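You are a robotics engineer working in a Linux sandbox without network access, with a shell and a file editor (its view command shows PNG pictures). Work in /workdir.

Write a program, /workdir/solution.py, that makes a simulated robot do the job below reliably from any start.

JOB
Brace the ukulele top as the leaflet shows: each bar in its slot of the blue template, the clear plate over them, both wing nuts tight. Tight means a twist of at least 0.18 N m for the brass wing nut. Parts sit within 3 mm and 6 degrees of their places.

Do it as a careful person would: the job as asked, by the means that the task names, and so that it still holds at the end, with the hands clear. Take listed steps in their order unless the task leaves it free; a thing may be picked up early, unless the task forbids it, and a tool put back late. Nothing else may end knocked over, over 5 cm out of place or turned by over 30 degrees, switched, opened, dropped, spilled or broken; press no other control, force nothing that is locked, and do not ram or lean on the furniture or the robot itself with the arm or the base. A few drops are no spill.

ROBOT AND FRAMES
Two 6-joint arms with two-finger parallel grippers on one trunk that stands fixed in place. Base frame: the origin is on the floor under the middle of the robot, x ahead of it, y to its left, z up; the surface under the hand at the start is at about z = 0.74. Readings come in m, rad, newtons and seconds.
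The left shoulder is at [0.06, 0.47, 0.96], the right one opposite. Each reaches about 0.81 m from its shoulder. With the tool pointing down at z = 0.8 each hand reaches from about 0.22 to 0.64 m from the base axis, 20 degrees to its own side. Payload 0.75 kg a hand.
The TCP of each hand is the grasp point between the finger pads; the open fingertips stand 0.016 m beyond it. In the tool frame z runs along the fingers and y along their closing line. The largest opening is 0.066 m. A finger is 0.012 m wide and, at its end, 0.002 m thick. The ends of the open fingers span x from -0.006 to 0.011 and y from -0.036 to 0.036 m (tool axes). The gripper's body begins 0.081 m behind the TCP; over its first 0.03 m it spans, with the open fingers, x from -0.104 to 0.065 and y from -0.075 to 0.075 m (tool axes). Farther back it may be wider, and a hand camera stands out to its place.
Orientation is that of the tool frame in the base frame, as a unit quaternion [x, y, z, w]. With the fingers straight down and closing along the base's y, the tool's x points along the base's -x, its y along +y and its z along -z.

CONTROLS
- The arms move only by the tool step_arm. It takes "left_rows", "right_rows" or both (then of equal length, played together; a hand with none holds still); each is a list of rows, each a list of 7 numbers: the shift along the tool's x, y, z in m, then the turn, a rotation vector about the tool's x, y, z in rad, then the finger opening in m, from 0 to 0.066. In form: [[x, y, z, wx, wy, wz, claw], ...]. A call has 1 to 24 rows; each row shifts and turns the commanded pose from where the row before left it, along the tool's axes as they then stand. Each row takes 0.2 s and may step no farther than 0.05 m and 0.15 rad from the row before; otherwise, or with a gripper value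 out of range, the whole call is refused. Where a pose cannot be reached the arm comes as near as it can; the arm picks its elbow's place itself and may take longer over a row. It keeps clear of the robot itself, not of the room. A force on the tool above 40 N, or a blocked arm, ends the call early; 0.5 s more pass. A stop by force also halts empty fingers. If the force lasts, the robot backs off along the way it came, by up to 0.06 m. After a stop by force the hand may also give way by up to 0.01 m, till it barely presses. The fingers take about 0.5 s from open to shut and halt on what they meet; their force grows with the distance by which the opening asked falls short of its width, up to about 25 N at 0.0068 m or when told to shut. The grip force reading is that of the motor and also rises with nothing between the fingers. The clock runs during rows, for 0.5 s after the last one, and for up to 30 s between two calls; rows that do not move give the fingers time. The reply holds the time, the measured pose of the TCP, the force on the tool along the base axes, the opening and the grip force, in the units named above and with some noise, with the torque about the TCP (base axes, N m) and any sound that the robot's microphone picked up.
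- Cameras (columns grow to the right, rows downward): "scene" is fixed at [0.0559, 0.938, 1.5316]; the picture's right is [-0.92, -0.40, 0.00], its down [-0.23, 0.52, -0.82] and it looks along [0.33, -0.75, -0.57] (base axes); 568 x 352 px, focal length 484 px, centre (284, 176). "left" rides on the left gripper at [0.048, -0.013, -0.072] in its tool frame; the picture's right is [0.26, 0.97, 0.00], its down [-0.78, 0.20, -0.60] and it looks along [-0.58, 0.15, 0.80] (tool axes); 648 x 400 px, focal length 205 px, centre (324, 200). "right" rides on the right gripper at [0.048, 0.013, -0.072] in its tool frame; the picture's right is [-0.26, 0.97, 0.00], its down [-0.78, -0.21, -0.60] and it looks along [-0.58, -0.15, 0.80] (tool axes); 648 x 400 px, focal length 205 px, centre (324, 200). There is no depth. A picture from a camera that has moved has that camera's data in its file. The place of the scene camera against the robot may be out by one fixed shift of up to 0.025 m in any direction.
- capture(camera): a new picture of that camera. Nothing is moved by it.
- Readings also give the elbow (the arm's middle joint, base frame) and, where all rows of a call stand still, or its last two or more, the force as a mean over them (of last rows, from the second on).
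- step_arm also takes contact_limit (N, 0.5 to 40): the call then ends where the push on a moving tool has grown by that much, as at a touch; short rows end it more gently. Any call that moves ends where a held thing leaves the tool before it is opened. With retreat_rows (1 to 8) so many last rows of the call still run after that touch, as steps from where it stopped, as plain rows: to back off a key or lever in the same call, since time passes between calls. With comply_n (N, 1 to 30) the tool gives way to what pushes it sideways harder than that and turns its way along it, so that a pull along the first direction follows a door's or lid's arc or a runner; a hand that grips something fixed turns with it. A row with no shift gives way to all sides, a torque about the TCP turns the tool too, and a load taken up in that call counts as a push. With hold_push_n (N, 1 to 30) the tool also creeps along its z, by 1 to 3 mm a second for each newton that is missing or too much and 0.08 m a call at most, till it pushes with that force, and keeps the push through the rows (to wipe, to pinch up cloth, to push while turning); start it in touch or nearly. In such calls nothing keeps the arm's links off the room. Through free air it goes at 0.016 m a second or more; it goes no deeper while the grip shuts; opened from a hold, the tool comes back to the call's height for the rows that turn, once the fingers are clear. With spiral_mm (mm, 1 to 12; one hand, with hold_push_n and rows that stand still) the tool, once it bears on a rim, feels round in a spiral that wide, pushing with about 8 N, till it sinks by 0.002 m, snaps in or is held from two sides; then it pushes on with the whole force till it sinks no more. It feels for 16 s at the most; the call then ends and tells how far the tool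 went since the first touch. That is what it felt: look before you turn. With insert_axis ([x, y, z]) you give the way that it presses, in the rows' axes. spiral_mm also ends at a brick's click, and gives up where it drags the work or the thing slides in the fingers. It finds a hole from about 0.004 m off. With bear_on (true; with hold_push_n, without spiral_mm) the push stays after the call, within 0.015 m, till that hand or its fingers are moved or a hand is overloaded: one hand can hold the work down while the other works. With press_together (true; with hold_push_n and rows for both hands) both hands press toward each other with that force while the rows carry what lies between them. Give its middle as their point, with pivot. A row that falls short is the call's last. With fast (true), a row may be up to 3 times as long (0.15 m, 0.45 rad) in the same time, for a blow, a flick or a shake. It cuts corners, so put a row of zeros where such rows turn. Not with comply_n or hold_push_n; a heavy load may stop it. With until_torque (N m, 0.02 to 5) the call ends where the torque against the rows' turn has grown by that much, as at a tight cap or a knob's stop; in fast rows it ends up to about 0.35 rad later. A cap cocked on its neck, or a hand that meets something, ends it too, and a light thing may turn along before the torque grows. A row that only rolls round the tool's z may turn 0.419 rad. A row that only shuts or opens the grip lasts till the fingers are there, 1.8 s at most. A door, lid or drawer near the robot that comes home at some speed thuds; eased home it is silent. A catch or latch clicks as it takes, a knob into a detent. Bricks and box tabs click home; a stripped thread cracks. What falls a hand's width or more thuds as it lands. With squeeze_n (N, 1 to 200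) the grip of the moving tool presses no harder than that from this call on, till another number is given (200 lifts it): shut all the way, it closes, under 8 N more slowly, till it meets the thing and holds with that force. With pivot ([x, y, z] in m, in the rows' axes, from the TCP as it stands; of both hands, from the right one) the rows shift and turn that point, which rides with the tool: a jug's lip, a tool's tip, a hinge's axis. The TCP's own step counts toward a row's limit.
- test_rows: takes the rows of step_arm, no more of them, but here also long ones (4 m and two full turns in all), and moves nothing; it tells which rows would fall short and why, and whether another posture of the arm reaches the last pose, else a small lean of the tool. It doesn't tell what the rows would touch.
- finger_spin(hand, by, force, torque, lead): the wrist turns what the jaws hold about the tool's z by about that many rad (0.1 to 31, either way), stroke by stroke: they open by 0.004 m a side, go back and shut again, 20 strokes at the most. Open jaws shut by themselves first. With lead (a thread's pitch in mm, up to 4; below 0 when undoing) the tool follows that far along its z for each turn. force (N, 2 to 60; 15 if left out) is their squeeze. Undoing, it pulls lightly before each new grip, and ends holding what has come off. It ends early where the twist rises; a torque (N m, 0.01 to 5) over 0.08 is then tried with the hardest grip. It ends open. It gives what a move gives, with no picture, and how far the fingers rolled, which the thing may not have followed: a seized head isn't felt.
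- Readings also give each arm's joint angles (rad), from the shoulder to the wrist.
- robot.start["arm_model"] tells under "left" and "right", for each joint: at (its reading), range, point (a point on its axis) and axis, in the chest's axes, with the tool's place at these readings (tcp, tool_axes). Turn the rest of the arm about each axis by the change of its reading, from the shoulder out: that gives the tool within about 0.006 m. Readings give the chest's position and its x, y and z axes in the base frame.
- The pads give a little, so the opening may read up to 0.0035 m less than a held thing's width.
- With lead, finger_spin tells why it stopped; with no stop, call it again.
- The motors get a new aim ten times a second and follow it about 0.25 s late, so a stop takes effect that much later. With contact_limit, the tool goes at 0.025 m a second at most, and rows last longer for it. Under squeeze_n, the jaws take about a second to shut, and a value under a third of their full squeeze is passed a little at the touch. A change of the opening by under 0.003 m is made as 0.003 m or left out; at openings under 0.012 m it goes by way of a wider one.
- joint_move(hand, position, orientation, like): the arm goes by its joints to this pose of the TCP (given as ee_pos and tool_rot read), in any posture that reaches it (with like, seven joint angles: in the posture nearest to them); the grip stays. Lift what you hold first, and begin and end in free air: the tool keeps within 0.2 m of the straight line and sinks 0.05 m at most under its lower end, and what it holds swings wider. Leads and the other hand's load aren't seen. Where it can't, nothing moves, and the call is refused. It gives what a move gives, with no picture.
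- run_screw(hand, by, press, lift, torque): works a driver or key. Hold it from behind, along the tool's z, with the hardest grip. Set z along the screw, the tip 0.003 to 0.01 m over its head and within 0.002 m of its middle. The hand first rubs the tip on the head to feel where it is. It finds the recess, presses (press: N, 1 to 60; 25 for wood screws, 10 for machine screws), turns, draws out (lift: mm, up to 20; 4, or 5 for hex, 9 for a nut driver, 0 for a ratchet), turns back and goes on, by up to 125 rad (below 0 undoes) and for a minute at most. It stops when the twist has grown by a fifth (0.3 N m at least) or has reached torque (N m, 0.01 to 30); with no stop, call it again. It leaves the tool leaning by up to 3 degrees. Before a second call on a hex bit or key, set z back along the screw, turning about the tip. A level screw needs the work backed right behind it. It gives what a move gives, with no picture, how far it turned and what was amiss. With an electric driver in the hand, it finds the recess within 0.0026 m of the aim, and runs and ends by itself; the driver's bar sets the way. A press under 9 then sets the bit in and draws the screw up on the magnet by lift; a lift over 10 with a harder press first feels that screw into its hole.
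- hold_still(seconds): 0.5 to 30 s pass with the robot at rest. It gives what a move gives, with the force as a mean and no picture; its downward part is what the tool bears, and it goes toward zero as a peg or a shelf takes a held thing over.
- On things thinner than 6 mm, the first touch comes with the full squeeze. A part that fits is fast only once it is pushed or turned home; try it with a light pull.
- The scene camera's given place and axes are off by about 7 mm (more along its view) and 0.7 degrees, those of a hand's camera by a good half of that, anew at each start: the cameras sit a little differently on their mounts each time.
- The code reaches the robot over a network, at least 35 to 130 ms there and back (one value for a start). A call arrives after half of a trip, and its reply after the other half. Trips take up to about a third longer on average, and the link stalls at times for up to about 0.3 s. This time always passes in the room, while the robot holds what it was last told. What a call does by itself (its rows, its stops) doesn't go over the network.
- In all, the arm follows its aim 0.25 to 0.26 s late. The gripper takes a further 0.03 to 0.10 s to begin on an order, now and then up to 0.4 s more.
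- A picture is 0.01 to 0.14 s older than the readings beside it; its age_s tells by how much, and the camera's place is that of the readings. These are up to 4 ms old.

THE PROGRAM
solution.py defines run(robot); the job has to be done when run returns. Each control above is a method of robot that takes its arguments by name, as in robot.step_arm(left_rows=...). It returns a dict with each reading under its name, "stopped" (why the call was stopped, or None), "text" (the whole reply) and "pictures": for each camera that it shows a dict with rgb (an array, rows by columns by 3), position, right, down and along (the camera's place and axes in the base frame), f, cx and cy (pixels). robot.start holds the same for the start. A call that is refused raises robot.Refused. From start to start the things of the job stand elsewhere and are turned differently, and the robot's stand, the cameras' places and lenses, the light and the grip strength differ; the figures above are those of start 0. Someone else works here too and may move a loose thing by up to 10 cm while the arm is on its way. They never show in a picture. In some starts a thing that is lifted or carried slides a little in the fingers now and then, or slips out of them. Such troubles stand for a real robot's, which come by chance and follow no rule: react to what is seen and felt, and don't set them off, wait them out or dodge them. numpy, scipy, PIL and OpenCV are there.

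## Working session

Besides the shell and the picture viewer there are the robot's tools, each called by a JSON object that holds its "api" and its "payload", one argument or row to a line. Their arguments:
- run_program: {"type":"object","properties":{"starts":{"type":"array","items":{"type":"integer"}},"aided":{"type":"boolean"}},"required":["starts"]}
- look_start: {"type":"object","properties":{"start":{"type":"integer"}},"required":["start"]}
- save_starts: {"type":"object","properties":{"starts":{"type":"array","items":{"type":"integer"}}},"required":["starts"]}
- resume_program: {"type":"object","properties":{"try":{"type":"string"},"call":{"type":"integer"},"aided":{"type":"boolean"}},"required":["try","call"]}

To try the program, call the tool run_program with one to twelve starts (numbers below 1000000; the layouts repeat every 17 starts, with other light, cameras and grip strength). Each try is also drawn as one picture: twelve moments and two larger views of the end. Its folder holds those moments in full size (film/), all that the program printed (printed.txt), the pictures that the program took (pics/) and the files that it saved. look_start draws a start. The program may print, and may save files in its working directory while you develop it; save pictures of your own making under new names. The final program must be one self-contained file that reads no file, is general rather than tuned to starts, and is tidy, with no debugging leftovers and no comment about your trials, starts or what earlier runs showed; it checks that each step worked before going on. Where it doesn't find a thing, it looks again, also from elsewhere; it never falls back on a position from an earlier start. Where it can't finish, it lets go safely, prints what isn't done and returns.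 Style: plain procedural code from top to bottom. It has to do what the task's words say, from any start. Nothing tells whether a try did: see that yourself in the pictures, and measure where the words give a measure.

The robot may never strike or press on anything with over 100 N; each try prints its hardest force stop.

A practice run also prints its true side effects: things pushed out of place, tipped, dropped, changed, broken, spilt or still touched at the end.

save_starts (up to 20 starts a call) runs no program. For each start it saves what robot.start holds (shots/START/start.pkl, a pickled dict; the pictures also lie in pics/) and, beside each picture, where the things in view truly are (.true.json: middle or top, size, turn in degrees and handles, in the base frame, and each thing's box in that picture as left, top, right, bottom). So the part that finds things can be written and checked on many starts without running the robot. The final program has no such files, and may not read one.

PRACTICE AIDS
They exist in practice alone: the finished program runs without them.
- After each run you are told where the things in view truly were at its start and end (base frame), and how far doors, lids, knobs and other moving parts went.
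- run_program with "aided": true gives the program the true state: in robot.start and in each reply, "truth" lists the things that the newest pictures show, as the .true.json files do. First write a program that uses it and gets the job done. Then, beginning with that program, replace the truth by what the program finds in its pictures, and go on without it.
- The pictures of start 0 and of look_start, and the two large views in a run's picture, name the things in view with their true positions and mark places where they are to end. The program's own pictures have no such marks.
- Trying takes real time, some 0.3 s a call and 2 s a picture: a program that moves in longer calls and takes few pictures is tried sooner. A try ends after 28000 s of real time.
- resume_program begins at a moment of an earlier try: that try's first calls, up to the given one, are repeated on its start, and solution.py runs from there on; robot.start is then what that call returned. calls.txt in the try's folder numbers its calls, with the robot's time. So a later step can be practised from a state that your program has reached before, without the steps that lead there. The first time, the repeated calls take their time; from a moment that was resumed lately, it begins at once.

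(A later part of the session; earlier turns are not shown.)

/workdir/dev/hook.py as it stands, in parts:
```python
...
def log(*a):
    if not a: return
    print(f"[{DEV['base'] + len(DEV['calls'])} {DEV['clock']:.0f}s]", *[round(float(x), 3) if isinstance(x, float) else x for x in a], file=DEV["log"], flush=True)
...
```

{"api": "run_program", "payload": {
  "starts": [85,93],
  "aided": true
}}

```text
start 85: the program ran to its end; ended at 1592 s after 812 calls; force stops 0; side effects: none; picture: runs/030_start85/film.png
truly, at the start (base frame, m): long cross bar middle [0.618, 0.173, 0.753], turned -90.0 degrees; short cross bar middle [0.573, 0.173, 0.753], turned -90.0 degrees; long brace middle [0.52, 0.203, 0.753], turned 81.0 degrees; long brace middle [0.483, 0.173, 0.753], turned -90.0 degrees; long brace middle [0.438, 0.173, 0.753], turned -90.0 degrees; short brace middle [0.393, 0.173, 0.753], turned -90.0 degrees; short brace middle [0.316, 0.182, 0.753], turned 59.0 degrees; clear clamping plate middle [0.588, -0.065, 0.76], turned -90.0 degrees; brass wing nut middle [0.341, -0.271, 0.755], turned -61.0 degrees; brass wing nut middle [0.612, -0.258, 0.755], turned 76.0 degrees; bracing jig middle [0.413, -0.065, 0.777], turned -90.0 degrees; green job board middle [0.473, -0.035, 0.743], turned -90.0 degrees; fret wax bottle middle [0.383, 0.275, 0.766], turned -90.0 degrees; fretboard oil bottle middle [0.458, 0.275, 0.78], turned -90.0 degrees; string cleaner bottle middle [0.528, 0.275, 0.782], turned -90.0 degrees; bracing leaflet middle [0.753, -0.035, 0.873], turned -90.0 degrees
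truly, at the end (base frame, m): long cross bar middle [0.413, -0.156, 0.776], turned 1.0 degrees; short cross bar middle [0.412, -0.081, 0.776], turned 1.0 degrees; long brace middle [0.411, -0.02, 0.776], turned 91.0 degrees; long brace middle [0.38, -0.021, 0.776], turned -79.0 degrees; long brace middle [0.442, -0.021, 0.776], turned 81.0 degrees; short brace middle [0.437, 0.042, 0.776], turned -19.0 degrees; short brace middle [0.384, 0.042, 0.776], turned 21.0 degrees; clear clamping plate middle [0.411, -0.063, 0.795], turned -90.0 degrees; brass wing nut middle [0.411, 0.082, 0.798], turned -125.0 degrees; brass wing nut middle [0.413, -0.21, 0.799], turned 111.0 degrees; wooden care kit middle [0.448, -0.45, 0.755], turned -90.0 degrees; black foam pad middle [0.524, 0.521, 0.851]; fretboard oil bottle middle [0.458, 0.275, 0.78], turned -90.0 degrees; string cleaner bottle middle [0.528, 0.275, 0.782], turned -90.0 degrees; guitar polish bottle middle [0.603, 0.275, 0.79], turned -90.0 degrees
Done: the top is braced and both wing nuts are tight.

start 93: the program ran to its end; ended at 1637 s after 886 calls; force stops 0; side effects: none; picture: runs/030_start93/film.png
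truly, at the start (base frame, m): long cross bar middle [0.568, 0.173, 0.753], turned -90.0 degrees; short cross bar middle [0.523, 0.173, 0.753], turned -90.0 degrees; long brace middle [0.494, 0.158, 0.753], turned 87.0 degrees; long brace middle [0.442, 0.188, 0.753], turned 79.0 degrees; long brace middle [0.388, 0.173, 0.753], turned -90.0 degrees; short brace middle [0.284, 0.223, 0.753], turned -163.0 degrees; short brace middle [0.343, 0.175, 0.753], turned 162.0 degrees; clear clamping plate middle [0.538, -0.065, 0.76], turned -90.0 degrees; brass wing nut middle [0.374, -0.275, 0.755], turned -136.0 degrees; brass wing nut middle [0.272, -0.315, 0.75], turned 68.0 degrees; bracing jig middle [0.363, -0.065, 0.777], turned -90.0 degrees; green job board middle [0.423, -0.035, 0.743], turned -90.0 degrees; fret wax bottle middle [0.333, 0.275, 0.766], turned -90.0 degrees; fretboard oil bottle middle [0.408, 0.275, 0.78], turned -90.0 degrees; bracing leaflet middle [0.703, -0.035, 0.873], turned -90.0 degrees; string cleaner bottle middle [0.478, 0.275, 0.782], turned -90.0 degrees
truly, at the end (base frame, m): long cross bar middle [0.36, -0.161, 0.776], turned -1.0 degrees; short cross bar middle [0.361, -0.087, 0.776], turned -1.0 degrees; long brace middle [0.331, -0.025, 0.776], turned 99.0 degrees; long brace middle [0.392, -0.027, 0.776], turned 79.0 degrees; long brace middle [0.362, -0.026, 0.776], turned 89.0 degrees; short brace middle [0.336, 0.037, 0.776], turned 19.0 degrees; short brace middle [0.39, 0.037, 0.776], turned -21.0 degrees; clear clamping plate middle [0.361, -0.069, 0.795], turned -91.0 degrees; brass wing nut middle [0.359, -0.215, 0.799], turned -136.0 degrees; brass wing nut middle [0.364, 0.077, 0.798], turned 116.0 degrees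; wooden care kit middle [0.398, -0.45, 0.755], turned -90.0 degrees; string cleaner bottle middle [0.478, 0.275, 0.782], turned -90.0 degrees; guitar polish bottle middle [0.553, 0.275, 0.79], turned -90.0 degrees
short brace in slot 7: the short brace is not where it was seen
right wing nut tight: the wing nut is not tight yet
Done: the top is braced and both wing nuts are tight.
```

```bash
cd /workdir; cat > dev/nutlog.sh <<'E'
grep -E "nut seen|twist|SETBACK|nut tight|nut snug|stroke" runs/$1/log.txt | awk '/MARK nut snug/{c++} c>=1' | python3 -c "
import sys,re
tw=[]
for l in sys.stdin:
    if 'twist' in l:
        p=l.split('twist')[1].split(); tw.append((float(p[0]),float(p[1]),float(p[2]))); continue
    if tw: print('      twist n=%d from q=%.2f to %.2f (%.0f deg) gap %.1f->%.1f last %s'%(len(tw),tw[0][1],tw[-1][1],(tw[-1][1]-tw[0][1])*57.3,tw[0][2],tw[-1][2],[t[0] for t in tw[-6:]])); tw=[]
    if 'True' in l: continue
    print(re.sub(r'\[ *-?[\d.]+ +-?[\d.]+ +-?[\d.]+ *\]','',l.rstrip())[:130])
"
E
for s in 85 93; do echo == $s; grep -E "plan|spot|study" runs/030_start$s/log.txt | grep -E "cross|short brace" | cut -c1-150; sh dev/nutlog.sh 030_start$s; done; grep twist runs/030_start93/log.txt | awk '{printf "%s/%s ", $4,$6}'
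```

```text
== 85
[68 159s] study long cross bar (205.2,238.3,13.3 y89.8 p-0.5 r-3.2) 0.954 (205,238,13 y-90 T0)
[68 159s] plan long cross bar 7.325 left (-1.4,3.3,14.4 y-1.7 p-6.8 r165.9) 27.878 7.283
[80 181s] spot long cross bar 8.639 (117.0,140.0,14.2 y90.0 p0.0 r-10.0)
[91 201s] study long cross bar (117.9,141.7,13.0 y89.8 p-0.3 r-2.4) 0.931 (118,142,13 y-90 T0)
[91 201s] plan long cross bar 10.856 left (38.3,1.6,13.4 y179.1 p6.9 r-172.9) 26.517 8.5
[100 219s] spot long cross bar 2.409 (-83.0,-60.0,34.2 y90.0 p0.0 r-10.0)
[114 249s] study long cross bar (-85.1,-61.8,34.3 y92.4 p-0.2 r-12.0) 0.638 (-85,-62,35 y-88 T19)
[118 256s] study long cross bar (-85.2,-61.9,34.4 y92.4 p-0.2 r-14.1) 0.706 (-85,-62,35 y-88 T19)
[118 256s] plan long cross bar 1.062 right (-1.4,0.0,14.9 y0.0 p-7.0 r180.0) 25.0 8.5
[148 334s] study short cross bar (160.3,237.9,12.9 y90.0 p-0.1 r-2.6) 0.948 (160,238,13 y-90 T0)
[148 334s] plan short cross bar 5.962 left (13.3,1.6,13.4 y179.1 p6.9 r-172.9) 26.517 8.5
[158 355s] spot short cross bar 1.896 (-84.1,-41.4,34.2 y90.8 p0.0 r-10.0)
[169 380s] study short cross bar (-83.9,-39.8,33.3 y92.4 p0.4 r-6.9) 0.849 (-84,-40,35 y-88 T8)
[169 380s] plan short cross bar 1.033 right (5.3,0.0,14.1 y180.0 p7.0 r180.0) 25.0 8.5
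[302 642s] study short brace (-20.2,237.5,12.3 y89.9 p0.1 r-0.0) 0.915 (-20,238,13 y-90 T0)
[302 642s] plan short brace 1.137 left (-1.4,0.0,14.9 y0.0 p-7.0 r180.0) 23.0 8.5
[334 702s] study short brace (-96.9,246.6,11.9 y59.3 p0.3 r-0.4) 0.771 (-97,247,13 y59 T0)
[334 702s] plan short brace 1.035 left (-3.4,0.0,14.0 y0.0 p0.0 r180.0) 23.0 8.5
[601 1229s] MARK nut snug
[607 1246s] nut seen 0.741 (0.3,146.0,63.4 y134.9 p-0.6 r-0.9) (-2,146,64 y-44 T0)
[679 1398s]   stroke 12 False 12.9  
      twist n=23 from q=1.25 to 1.79 (31 deg) gap 12.9->13.1 last [0.4, 0.44, 0.42, 0.43, 0.42, 0.46]
[710 1429s] nut seen 0.809 (0.3,145.1,58.1 y56.8 p-0.6 r-0.7) (-1,146,58 y-123 T0)
[710 1429s] MARK nut tight
[715 1444s] nut seen 0.813 (-0.0,-146.7,59.4 y167.0 p-0.4 r-0.4) (0,-146,59 y167 T0)
[727 1465s]   stroke 1 False 12.9  
      twist n=20 from q=-1.23 to -0.82 (23 deg) gap 12.9->13.1 last [0.37, 0.43, 0.38, 0.4, 0.38, 0.45]
[755 1494s] nut seen 0.805 (-0.8,-145.5,61.3 y112.6 p-0.6 r-1.0) (0,-145,59 y112 T0)
[755 1494s] MARK nut tight
[760 1508s] nut seen 0.833 (-0.3,144.7,59.0 y57.6 p1.3 r-1.1) (-1,147,58 y-123 T0)
[771 1526s]   stroke 0 False 13.1  
      twist n=9 from q=-1.40 to -1.21 (11 deg) gap 12.9->13.8 last [0.37, 0.39, 0.4, 0.41, 0.44, 0.46]
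[788 1546s] nut seen 0.808 (-0.8,145.9,57.9 y55.7 p1.1 r-1.9) (-2,147,58 y-125 T0)
[788 1546s] MARK nut tight
[793 1559s] nut seen 0.83 (-0.4,-145.6,61.2 y112.9 p-0.2 r-1.5) (0,-145,59 y113 T0)
[801 1573s]   stroke 0 False 12.9  
      twist n=2 from q=-0.83 to -0.81 (1 deg) gap 12.9->12.9 last [0.2, 0.45]
[811 1587s] nut seen 0.855 (0.1,-146.8,60.2 y110.8 p0.1 r-0.5) (0,-145,59 y111 T0)
[811 1587s] MARK nut tight
== 93
[69 183s] study long cross bar (207.6,237.9,12.8 y90.1 p0.2 r-1.0) 0.884 (205,238,13 y-90 T0)
[69 183s] plan long cross bar 6.003 left (-1.4,1.7,14.2 y-0.9 p-6.9 r172.9) 26.517 8.5
[79 200s] spot long cross bar 1.521 (-83.0,240.0,13.5 y90.0 p0.0 r0.0)
[91 223s] study long cross bar (-78.9,241.1,17.9 y86.4 p3.3 r2.9) 0.585 (-83,238,20 y-90 T8)
[95 232s] study long cross bar (-83.6,238.0,14.2 y92.9 p2.3 r-1.9) 0.505 (-83,238,20 y-90 T8)
[95 232s] plan long cross bar 2.439 right (-12.0,0.0,12.0 y0.0 p35.0 r180.0) 25.0 8.5
[130 321s] study short cross bar (162.1,237.0,12.3 y90.4 p0.7 r-3.2) 0.879 (160,238,13 y-90 T0)
[130 321s] plan short cross bar 5.623 left (11.4,0.0,14.0 y180.0 p0.0 r180.0) 25.0 8.5
[141 344s] spot short cross bar 1.074 (-82.4,219.8,13.5 y-90.1 p0.0 r0.0)
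[152 370s] study short cross bar (-82.2,220.5,11.9 y-88.8 p0.0 r-0.8) 0.904 (-84,220,13 y91 T0)
[152 370s] plan short cross bar 2.147 right (10.5,0.0,12.9 y180.0 p28.0 r180.0) 25.0 8.5
[285 632s] study short brace (-19.1,240.5,13.1 y162.2 p-0.2 r-0.7) 0.954 (-20,240,13 y162 T0)
[285 632s] plan short brace 1.055 left (-5.3,0.0,14.1 y0.0 p7.0 r180.0) 23.0 8.5
[317 694s] study short brace (61.8,303.0,8.7 y-180.0 p-1.0 r-178.1) 0.323 (-75,290,13 y-163 T0)
[321 703s] study short brace (43.3,297.6,16.4 y-180.0 p-0.2 r-11.1) 0.213 (-75,290,13 y-163 T0)
[344 749s] study short brace (-74.1,290.2,13.2 y16.7 p0.2 r0.4) 0.786 (-75,290,13 y-163 T0)
[344 749s] plan short brace 1.01 left (3.4,0.0,14.0 y180.0 p0.0 r180.0) 23.0 8.5
[588 1212s] MARK nut snug
[595 1231s] nut seen 0.764 (-0.6,146.0,64.1 y1.8 p-0.6 r-0.4) (-1,142,65 y-178 T0)
[662 1366s]   stroke 12 False 12.8  
      twist n=21 from q=0.17 to 0.67 (29 deg) gap 12.8->13.2 last [0.35, 0.38, 0.41, 0.38, 0.4, 0.45]
[691 1393s] nut seen 0.778 (-0.0,145.9,58.1 y115.5 p-1.0 r1.0) (0,142,58 y115 T0)
[691 1393s] MARK nut tight
[696 1405s] nut seen 0.763 (-0.0,-145.4,61.0 y167.0 p0.7 r1.2) (-1,-150,60 y167 T0)
[710 1432s]   stroke 1 False 12.8  
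      twist n=66 from q=0.25 to 2.78 (145 deg) gap 12.8->13.2 last [0.3, 0.28, 0.28, 0.26, 0.29, 0.28]
[780 1487s] SETBACK right wing nut tight the wing nut is not tight yet
[787 1500s] nut seen 0.854 (-0.2,-145.4,61.1 y88.0 p0.8 r-1.8) (-2,-150,59 y-93 T0)
[796 1515s]   stroke 0 False 12.8  
      twist n=30 from q=-0.37 to 0.40 (44 deg) gap 12.8->13.2 last [0.34, 0.3, 0.31, 0.32, 0.41, 0.5]
[834 1549s] nut seen 0.758 (-0.1,-145.1,60.2 y44.9 p-0.5 r-1.2) (-4,-150,59 y-136 T0)
[834 1549s] MARK nut tight
[840 1565s] nut seen 0.799 (-0.1,145.9,58.1 y116.6 p-0.4 r1.1) (1,142,58 y116 T0)
[850 1581s]   stroke 0 False 12.8  
      twist n=3 from q=0.64 to 0.68 (2 deg) gap 12.8->13.2 last [0.23, 0.38, 0.45]
[861 1594s] nut seen 0.759 (0.1,145.9,57.7 y116.5 p-0.4 r0.5) (1,142,58 y116 T0)
[861 1594s] MARK nut tight
[866 1607s] nut seen 0.79 (-0.2,-144.9,60.0 y45.3 p0.0 r-1.4) (-4,-150,59 y-136 T0)
[874 1619s]   stroke 0 False 13.2  
      twist n=3 from q=0.37 to 0.40 (2 deg) gap 13.2->13.2 last [0.33, 0.38, 0.49]
[885 1632s] nut seen 0.79 (-0.1,-145.1,60.0 y45.1 p-0.3 r-1.3) (-4,-150,59 y-136 T0)
[885 1632s] MARK nut tight
0.16/12.8 0.17/12.8 0.21/12.8 0.25/12.8 0.3/12.8 0.28/12.8 0.21/13.2 0.27/13.2 0.33/13.2 0.34/13.2 0.3/13.2 0.31/13.2 0.33/13.2 0.36/13.2 0.31/13.2 0.35/13.2 0.38/13.2 0.41/13.2 0.38/13.2 0.4/13.2 0.45/13.2 0.12/12.8 0.12/12.8 0.13/12.8 0.17/12.8 0.17/12.8 0.14/12.8 0.18/12.8 0.15/12.8 0.16/12.8 0.13/12.8 0.13/12.8 0.18/12.8 0.13/12.8 0.19/12.8 0.16/12.8 0.19/12.8 0.16/12.8 0.15/12.8 0.17/12.8 0.18/12.8 0.18/12.8 0.16/12.8 0.18/12.8 0.18/12.8 0.16/12.8 0.16/12.8 0.22/12.8 0.19/12.8 0.2/12.8 0.19/12.8 0.2/12.8 0.2/12.8 0.18/12.8 0.18/13.2 0.21/13.2 0.31/13.2 0.19/13.2 0.15/13.2 0.21/13.2 0.21/13.2 0.23/13.2 0.2/13.2 0.22/13.2 0.24/13.2 0.19/13.2 0.24/13.2 0.18/13.2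 0.22/13.2 0.26/13.2 0.32/13.2 0.22/13.2 0.26/13.2 0.26/13.2 0.24/13.2 0.22/13.2 0.21/13.2 0.24/13.2 0.28/13.2 0.24/13.2 0.27/13.2 0.3/13.2 0.28/13.2 0.28/13.2 0.26/13.2 0.29/13.2 0.28/13.2 0.15/12.8 0.24/12.8 0.28/13.2 0.24/13.2 0.28/13.2 0.29/13.2 0.32/13.2 0.26/13.2 0.28/13.2 0.28/13.2 0.38/13.2 0.29/13.2 0.4/13.2 0.31/13.2 0.31/13.2 0.3/13.2 0.3/13.2 0.27/13.2 0.41/13.2 0.3/13.2 0.32/13.2 0.31/13.2 0.31/13.2 0.43/13.2 0.34/13.2 0.3/13.2 0.31/13.2 0.32/13.2 0.41/13.2 0.5/13.2 0.23/12.8 0.38/13.2 0.45/13.2 0.33/13.2 0.38/13.2 0.49/13.2 
```

View /workdir/runs/030_start93/film.png

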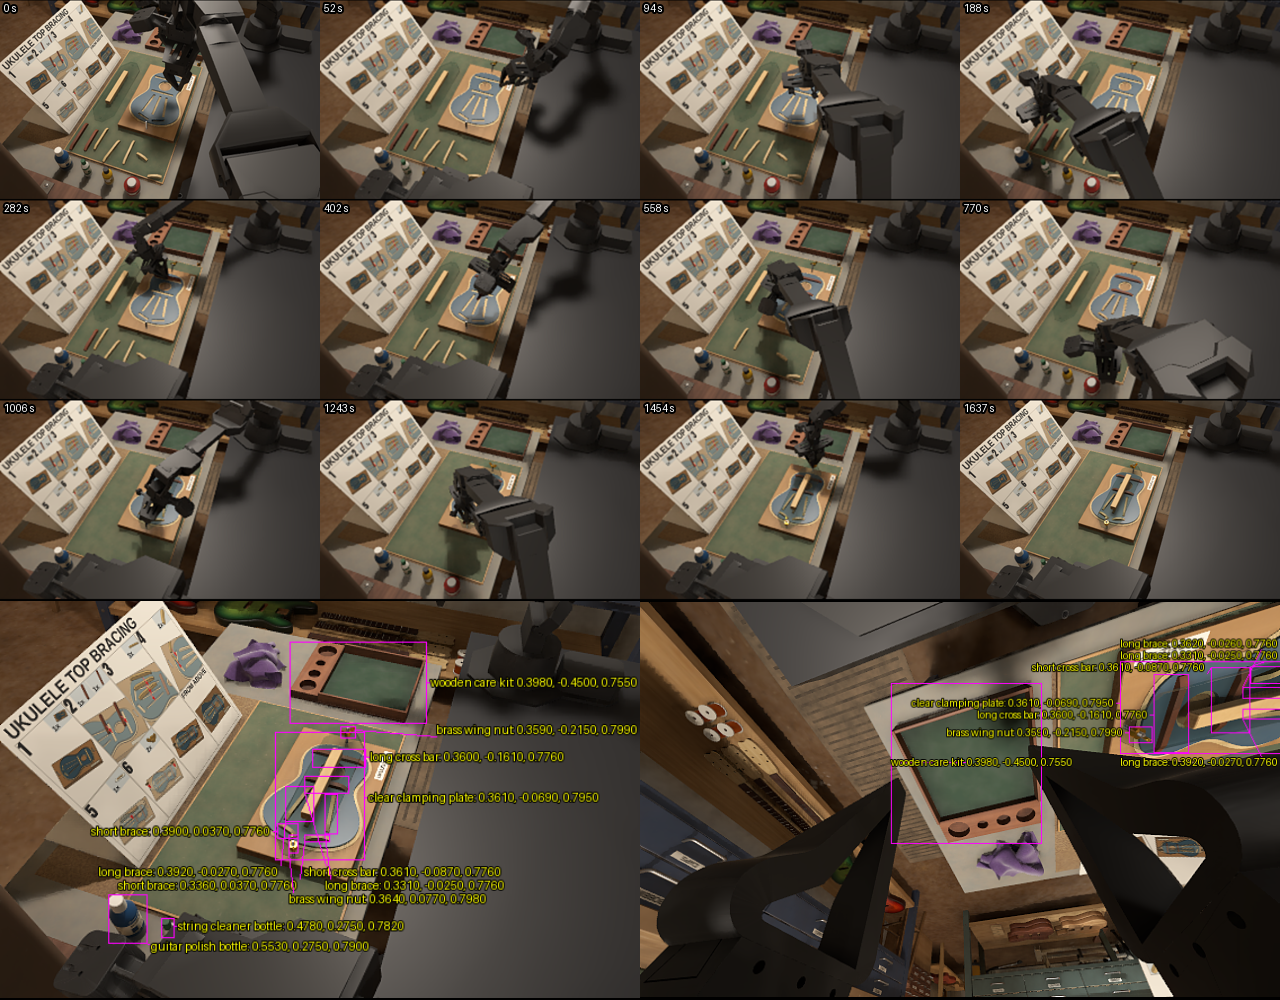

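```bash
cd /workdir; for d in runs/02[06]_* runs/029* runs/030*; do awk -v d=$d '/ spot .*(bar|brace)/{s=$0; w=1; next} w&&/ study /{print d, s, "=>", $(NF-2),$(NF-1),$NF; w=0}' $d/log.txt; done | sed 's/runs\///; s/\[[0-9 s]*\] spot//' | cut -c1-150; grep -n "def on_base" -A5 src/*.py
```

```text
020_start52  long cross bar 1.043 (-83.0,-60.0,33.5 y90.0 p0.0 r0.0) => (-83,-62,35 y-87 T6)
020_start52  short cross bar 0.611 (-83.7,-40.5,33.5 y90.2 p0.0 r0.0) => (-83,-41,35 y-89 T7)
020_start53  long brace 2.184 (-122.9,-80.2,6.5 y90.2 p0.0 r0.0) => (-124,-78,6 y-89 T0)
020_start55  long cross bar 1.089 (-43.0,180.0,13.5 y180.0 p0.0 r0.0) => (-42,182,13 y2 T0)
020_start55  long brace 1.882 (38.3,219.2,13.5 y44.7 p0.0 r0.0) => (31,225,13 y45 T0)
020_start55  long brace 0.663 (38.6,239.1,13.5 y89.9 p0.0 r0.0) => (36,242,13 y91 T0)
020_start55  long brace inf None => (-17,237,13 y-90 T0)
020_start56  long cross bar 1.146 (-83.0,-60.0,33.5 y90.0 p0.0 r0.0) => (-82,-58,35 y-89 T6)
020_start57  long cross bar 0.039 (-82.7,-100.3,33.5 y-89.6 p0.0 r0.0) => (-83,-99,34 y90 T0)
020_start58  long cross bar 0.509 (-83.0,-60.0,33.5 y-90.0 p0.0 r0.0) => (-82,-64,35 y90 T5)
020_start58  long brace 0.375 (117.8,-180.5,13.5 y90.0 p0.0 r0.0) => (117,-180,13 y90 T0)
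020_start62  long cross bar 0.171 (-83.0,-60.0,33.5 y90.0 p0.0 r0.0) => (-83,-57,35 y-90 T5)
020_start64  long cross bar 0.512 (-83.0,-60.0,33.5 y-90.0 p0.0 r0.0) => (-85,-62,35 y92 T14)
020_start67  long cross bar 0.67 (-83.0,-80.0,33.5 y-90.0 p0.0 r0.0) => (-83,-80,34 y91 T0)
020_start67  long brace 2.226 (-123.1,-80.1,6.5 y-90.0 p0.0 r0.0) => (-122,-80,6 y-90 T0)
020_start67  long brace 2.233 (-123.2,-81.0,6.5 y90.7 p0.0 r0.0) => (-124,-80,6 y91 T0)
026_start68  long cross bar 1.16 (-83.0,-60.0,33.5 y90.0 p0.0 r0.0) => (-98,-45,34 y-87 T0)
026_start68  short cross bar 5.437 (156.6,240.0,13.5 y90.1 p0.0 r0.0) => (156,240,13 y-90 T0)
026_start68  short cross bar 4.542 (-43.2,179.5,13.5 y-179.9 p0.0 r0.0) => (-43,180,13 y0 T0)
026_start69  long cross bar 0.78 (-83.0,-60.0,33.5 y90.0 p0.0 r0.0) => (-82,-60,35 y-88 T6)
026_start69  short cross bar 0.69 (-82.9,-39.9,33.5 y90.0 p0.0 r0.0) => (-83,-39,35 y-88 T8)
026_start70  long brace 2.171 (-123.0,-60.2,6.5 y90.1 p0.0 r0.0) => (-124,-61,6 y-89 T0)
026_start70  long brace 2.149 (-124.5,-41.3,6.5 y90.6 p0.0 r0.0) => (-125,-40,6 y-90 T0)
026_start74  long brace 0.329 (36.8,-219.7,13.5 y-180.0 p0.0 r0.0) => (36,-218,13 y1 T0)
026_start75  long cross bar 0.896 (-83.0,-60.0,33.5 y90.0 p0.0 r0.0) => (-82,-61,35 y-89 T6)
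026_start75  long brace 0.444 (116.7,-180.2,13.5 y89.9 p0.0 r0.0) => (117,-180,13 y90 T0)
026_start76  long cross bar 3.049 (117.0,100.0,13.5 y90.0 p0.0 r0.0) => (117,102,13 y-90 T0)
026_start76  short cross bar 1.073 (-83.1,219.7,13.5 y-90.0 p0.0 r0.0) => (-83,221,13 y90 T0)
026_start79  long cross bar 0.14 (-83.0,-100.0,33.5 y90.0 p0.0 r0.0) => (-82,-101,34 y-90 T0)
026_start83  long cross bar 0.763 (-83.0,-60.0,33.5 y90.0 p0.0 r0.0) => (-83,-61,35 y-90 T5)
029_start74  long brace inf None => (141,315,3 y165 T90)
029_start74  long brace 0.313 (117.3,-179.4,13.5 y90.2 p0.0 r0.0) => (116,-179,13 y90 T0)
029_start76  long cross bar 1.526 (-83.0,240.0,13.5 y90.0 p0.0 r0.0) => (-84,238,21 y-90 T8)
029_start76  short cross bar 1.07 (-82.6,219.6,13.5 y-90.1 p0.0 r0.0) => (-82,220,13 y90 T0)
029_start79  long cross bar 0.166 (-83.0,-80.0,33.5 y90.0 p0.0 r0.0) => (-84,-82,34 y-90 T0)
029_start96  long cross bar 0.126 (-83.0,-100.0,33.5 y90.0 p0.0 r0.0) => (-84,-94,34 y-90 T0)
029_start96  long brace 0.795 (-43.3,-199.4,13.5 y0.1 p0.0 r0.0) => (-45,-199,13 y-180 T0)
030_start85  long cross bar 8.639 (117.0,140.0,14.2 y90.0 p0.0 r-10.0) => (118,142,13 y-90 T0)
030_start85  long cross bar 2.409 (-83.0,-60.0,34.2 y90.0 p0.0 r-10.0) => (-85,-62,35 y-88 T19)
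030_start85  short cross bar 1.896 (-84.1,-41.4,34.2 y90.8 p0.0 r-10.0) => (-84,-40,35 y-88 T8)
030_start93  long cross bar 1.521 (-83.0,240.0,13.5 y90.0 p0.0 r0.0) => (-83,238,20 y-90 T8)
030_start93  short cross bar 1.074 (-82.4,219.8,13.5 y-90.1 p0.0 r0.0) => (-84,220,13 y91 T0)
src/27_find.py:7:def on_base(points):
src/27_find.py-8-    return abs(ground(points) - BASE_TOP) < MM
src/27_find.py-9-
src/27_find.py-10-
src/27_find.py-11-def tint_of(kind, point=None):
src/27_find.py-12-    """The tint under which a part's surroundings read higher than the part."""
```

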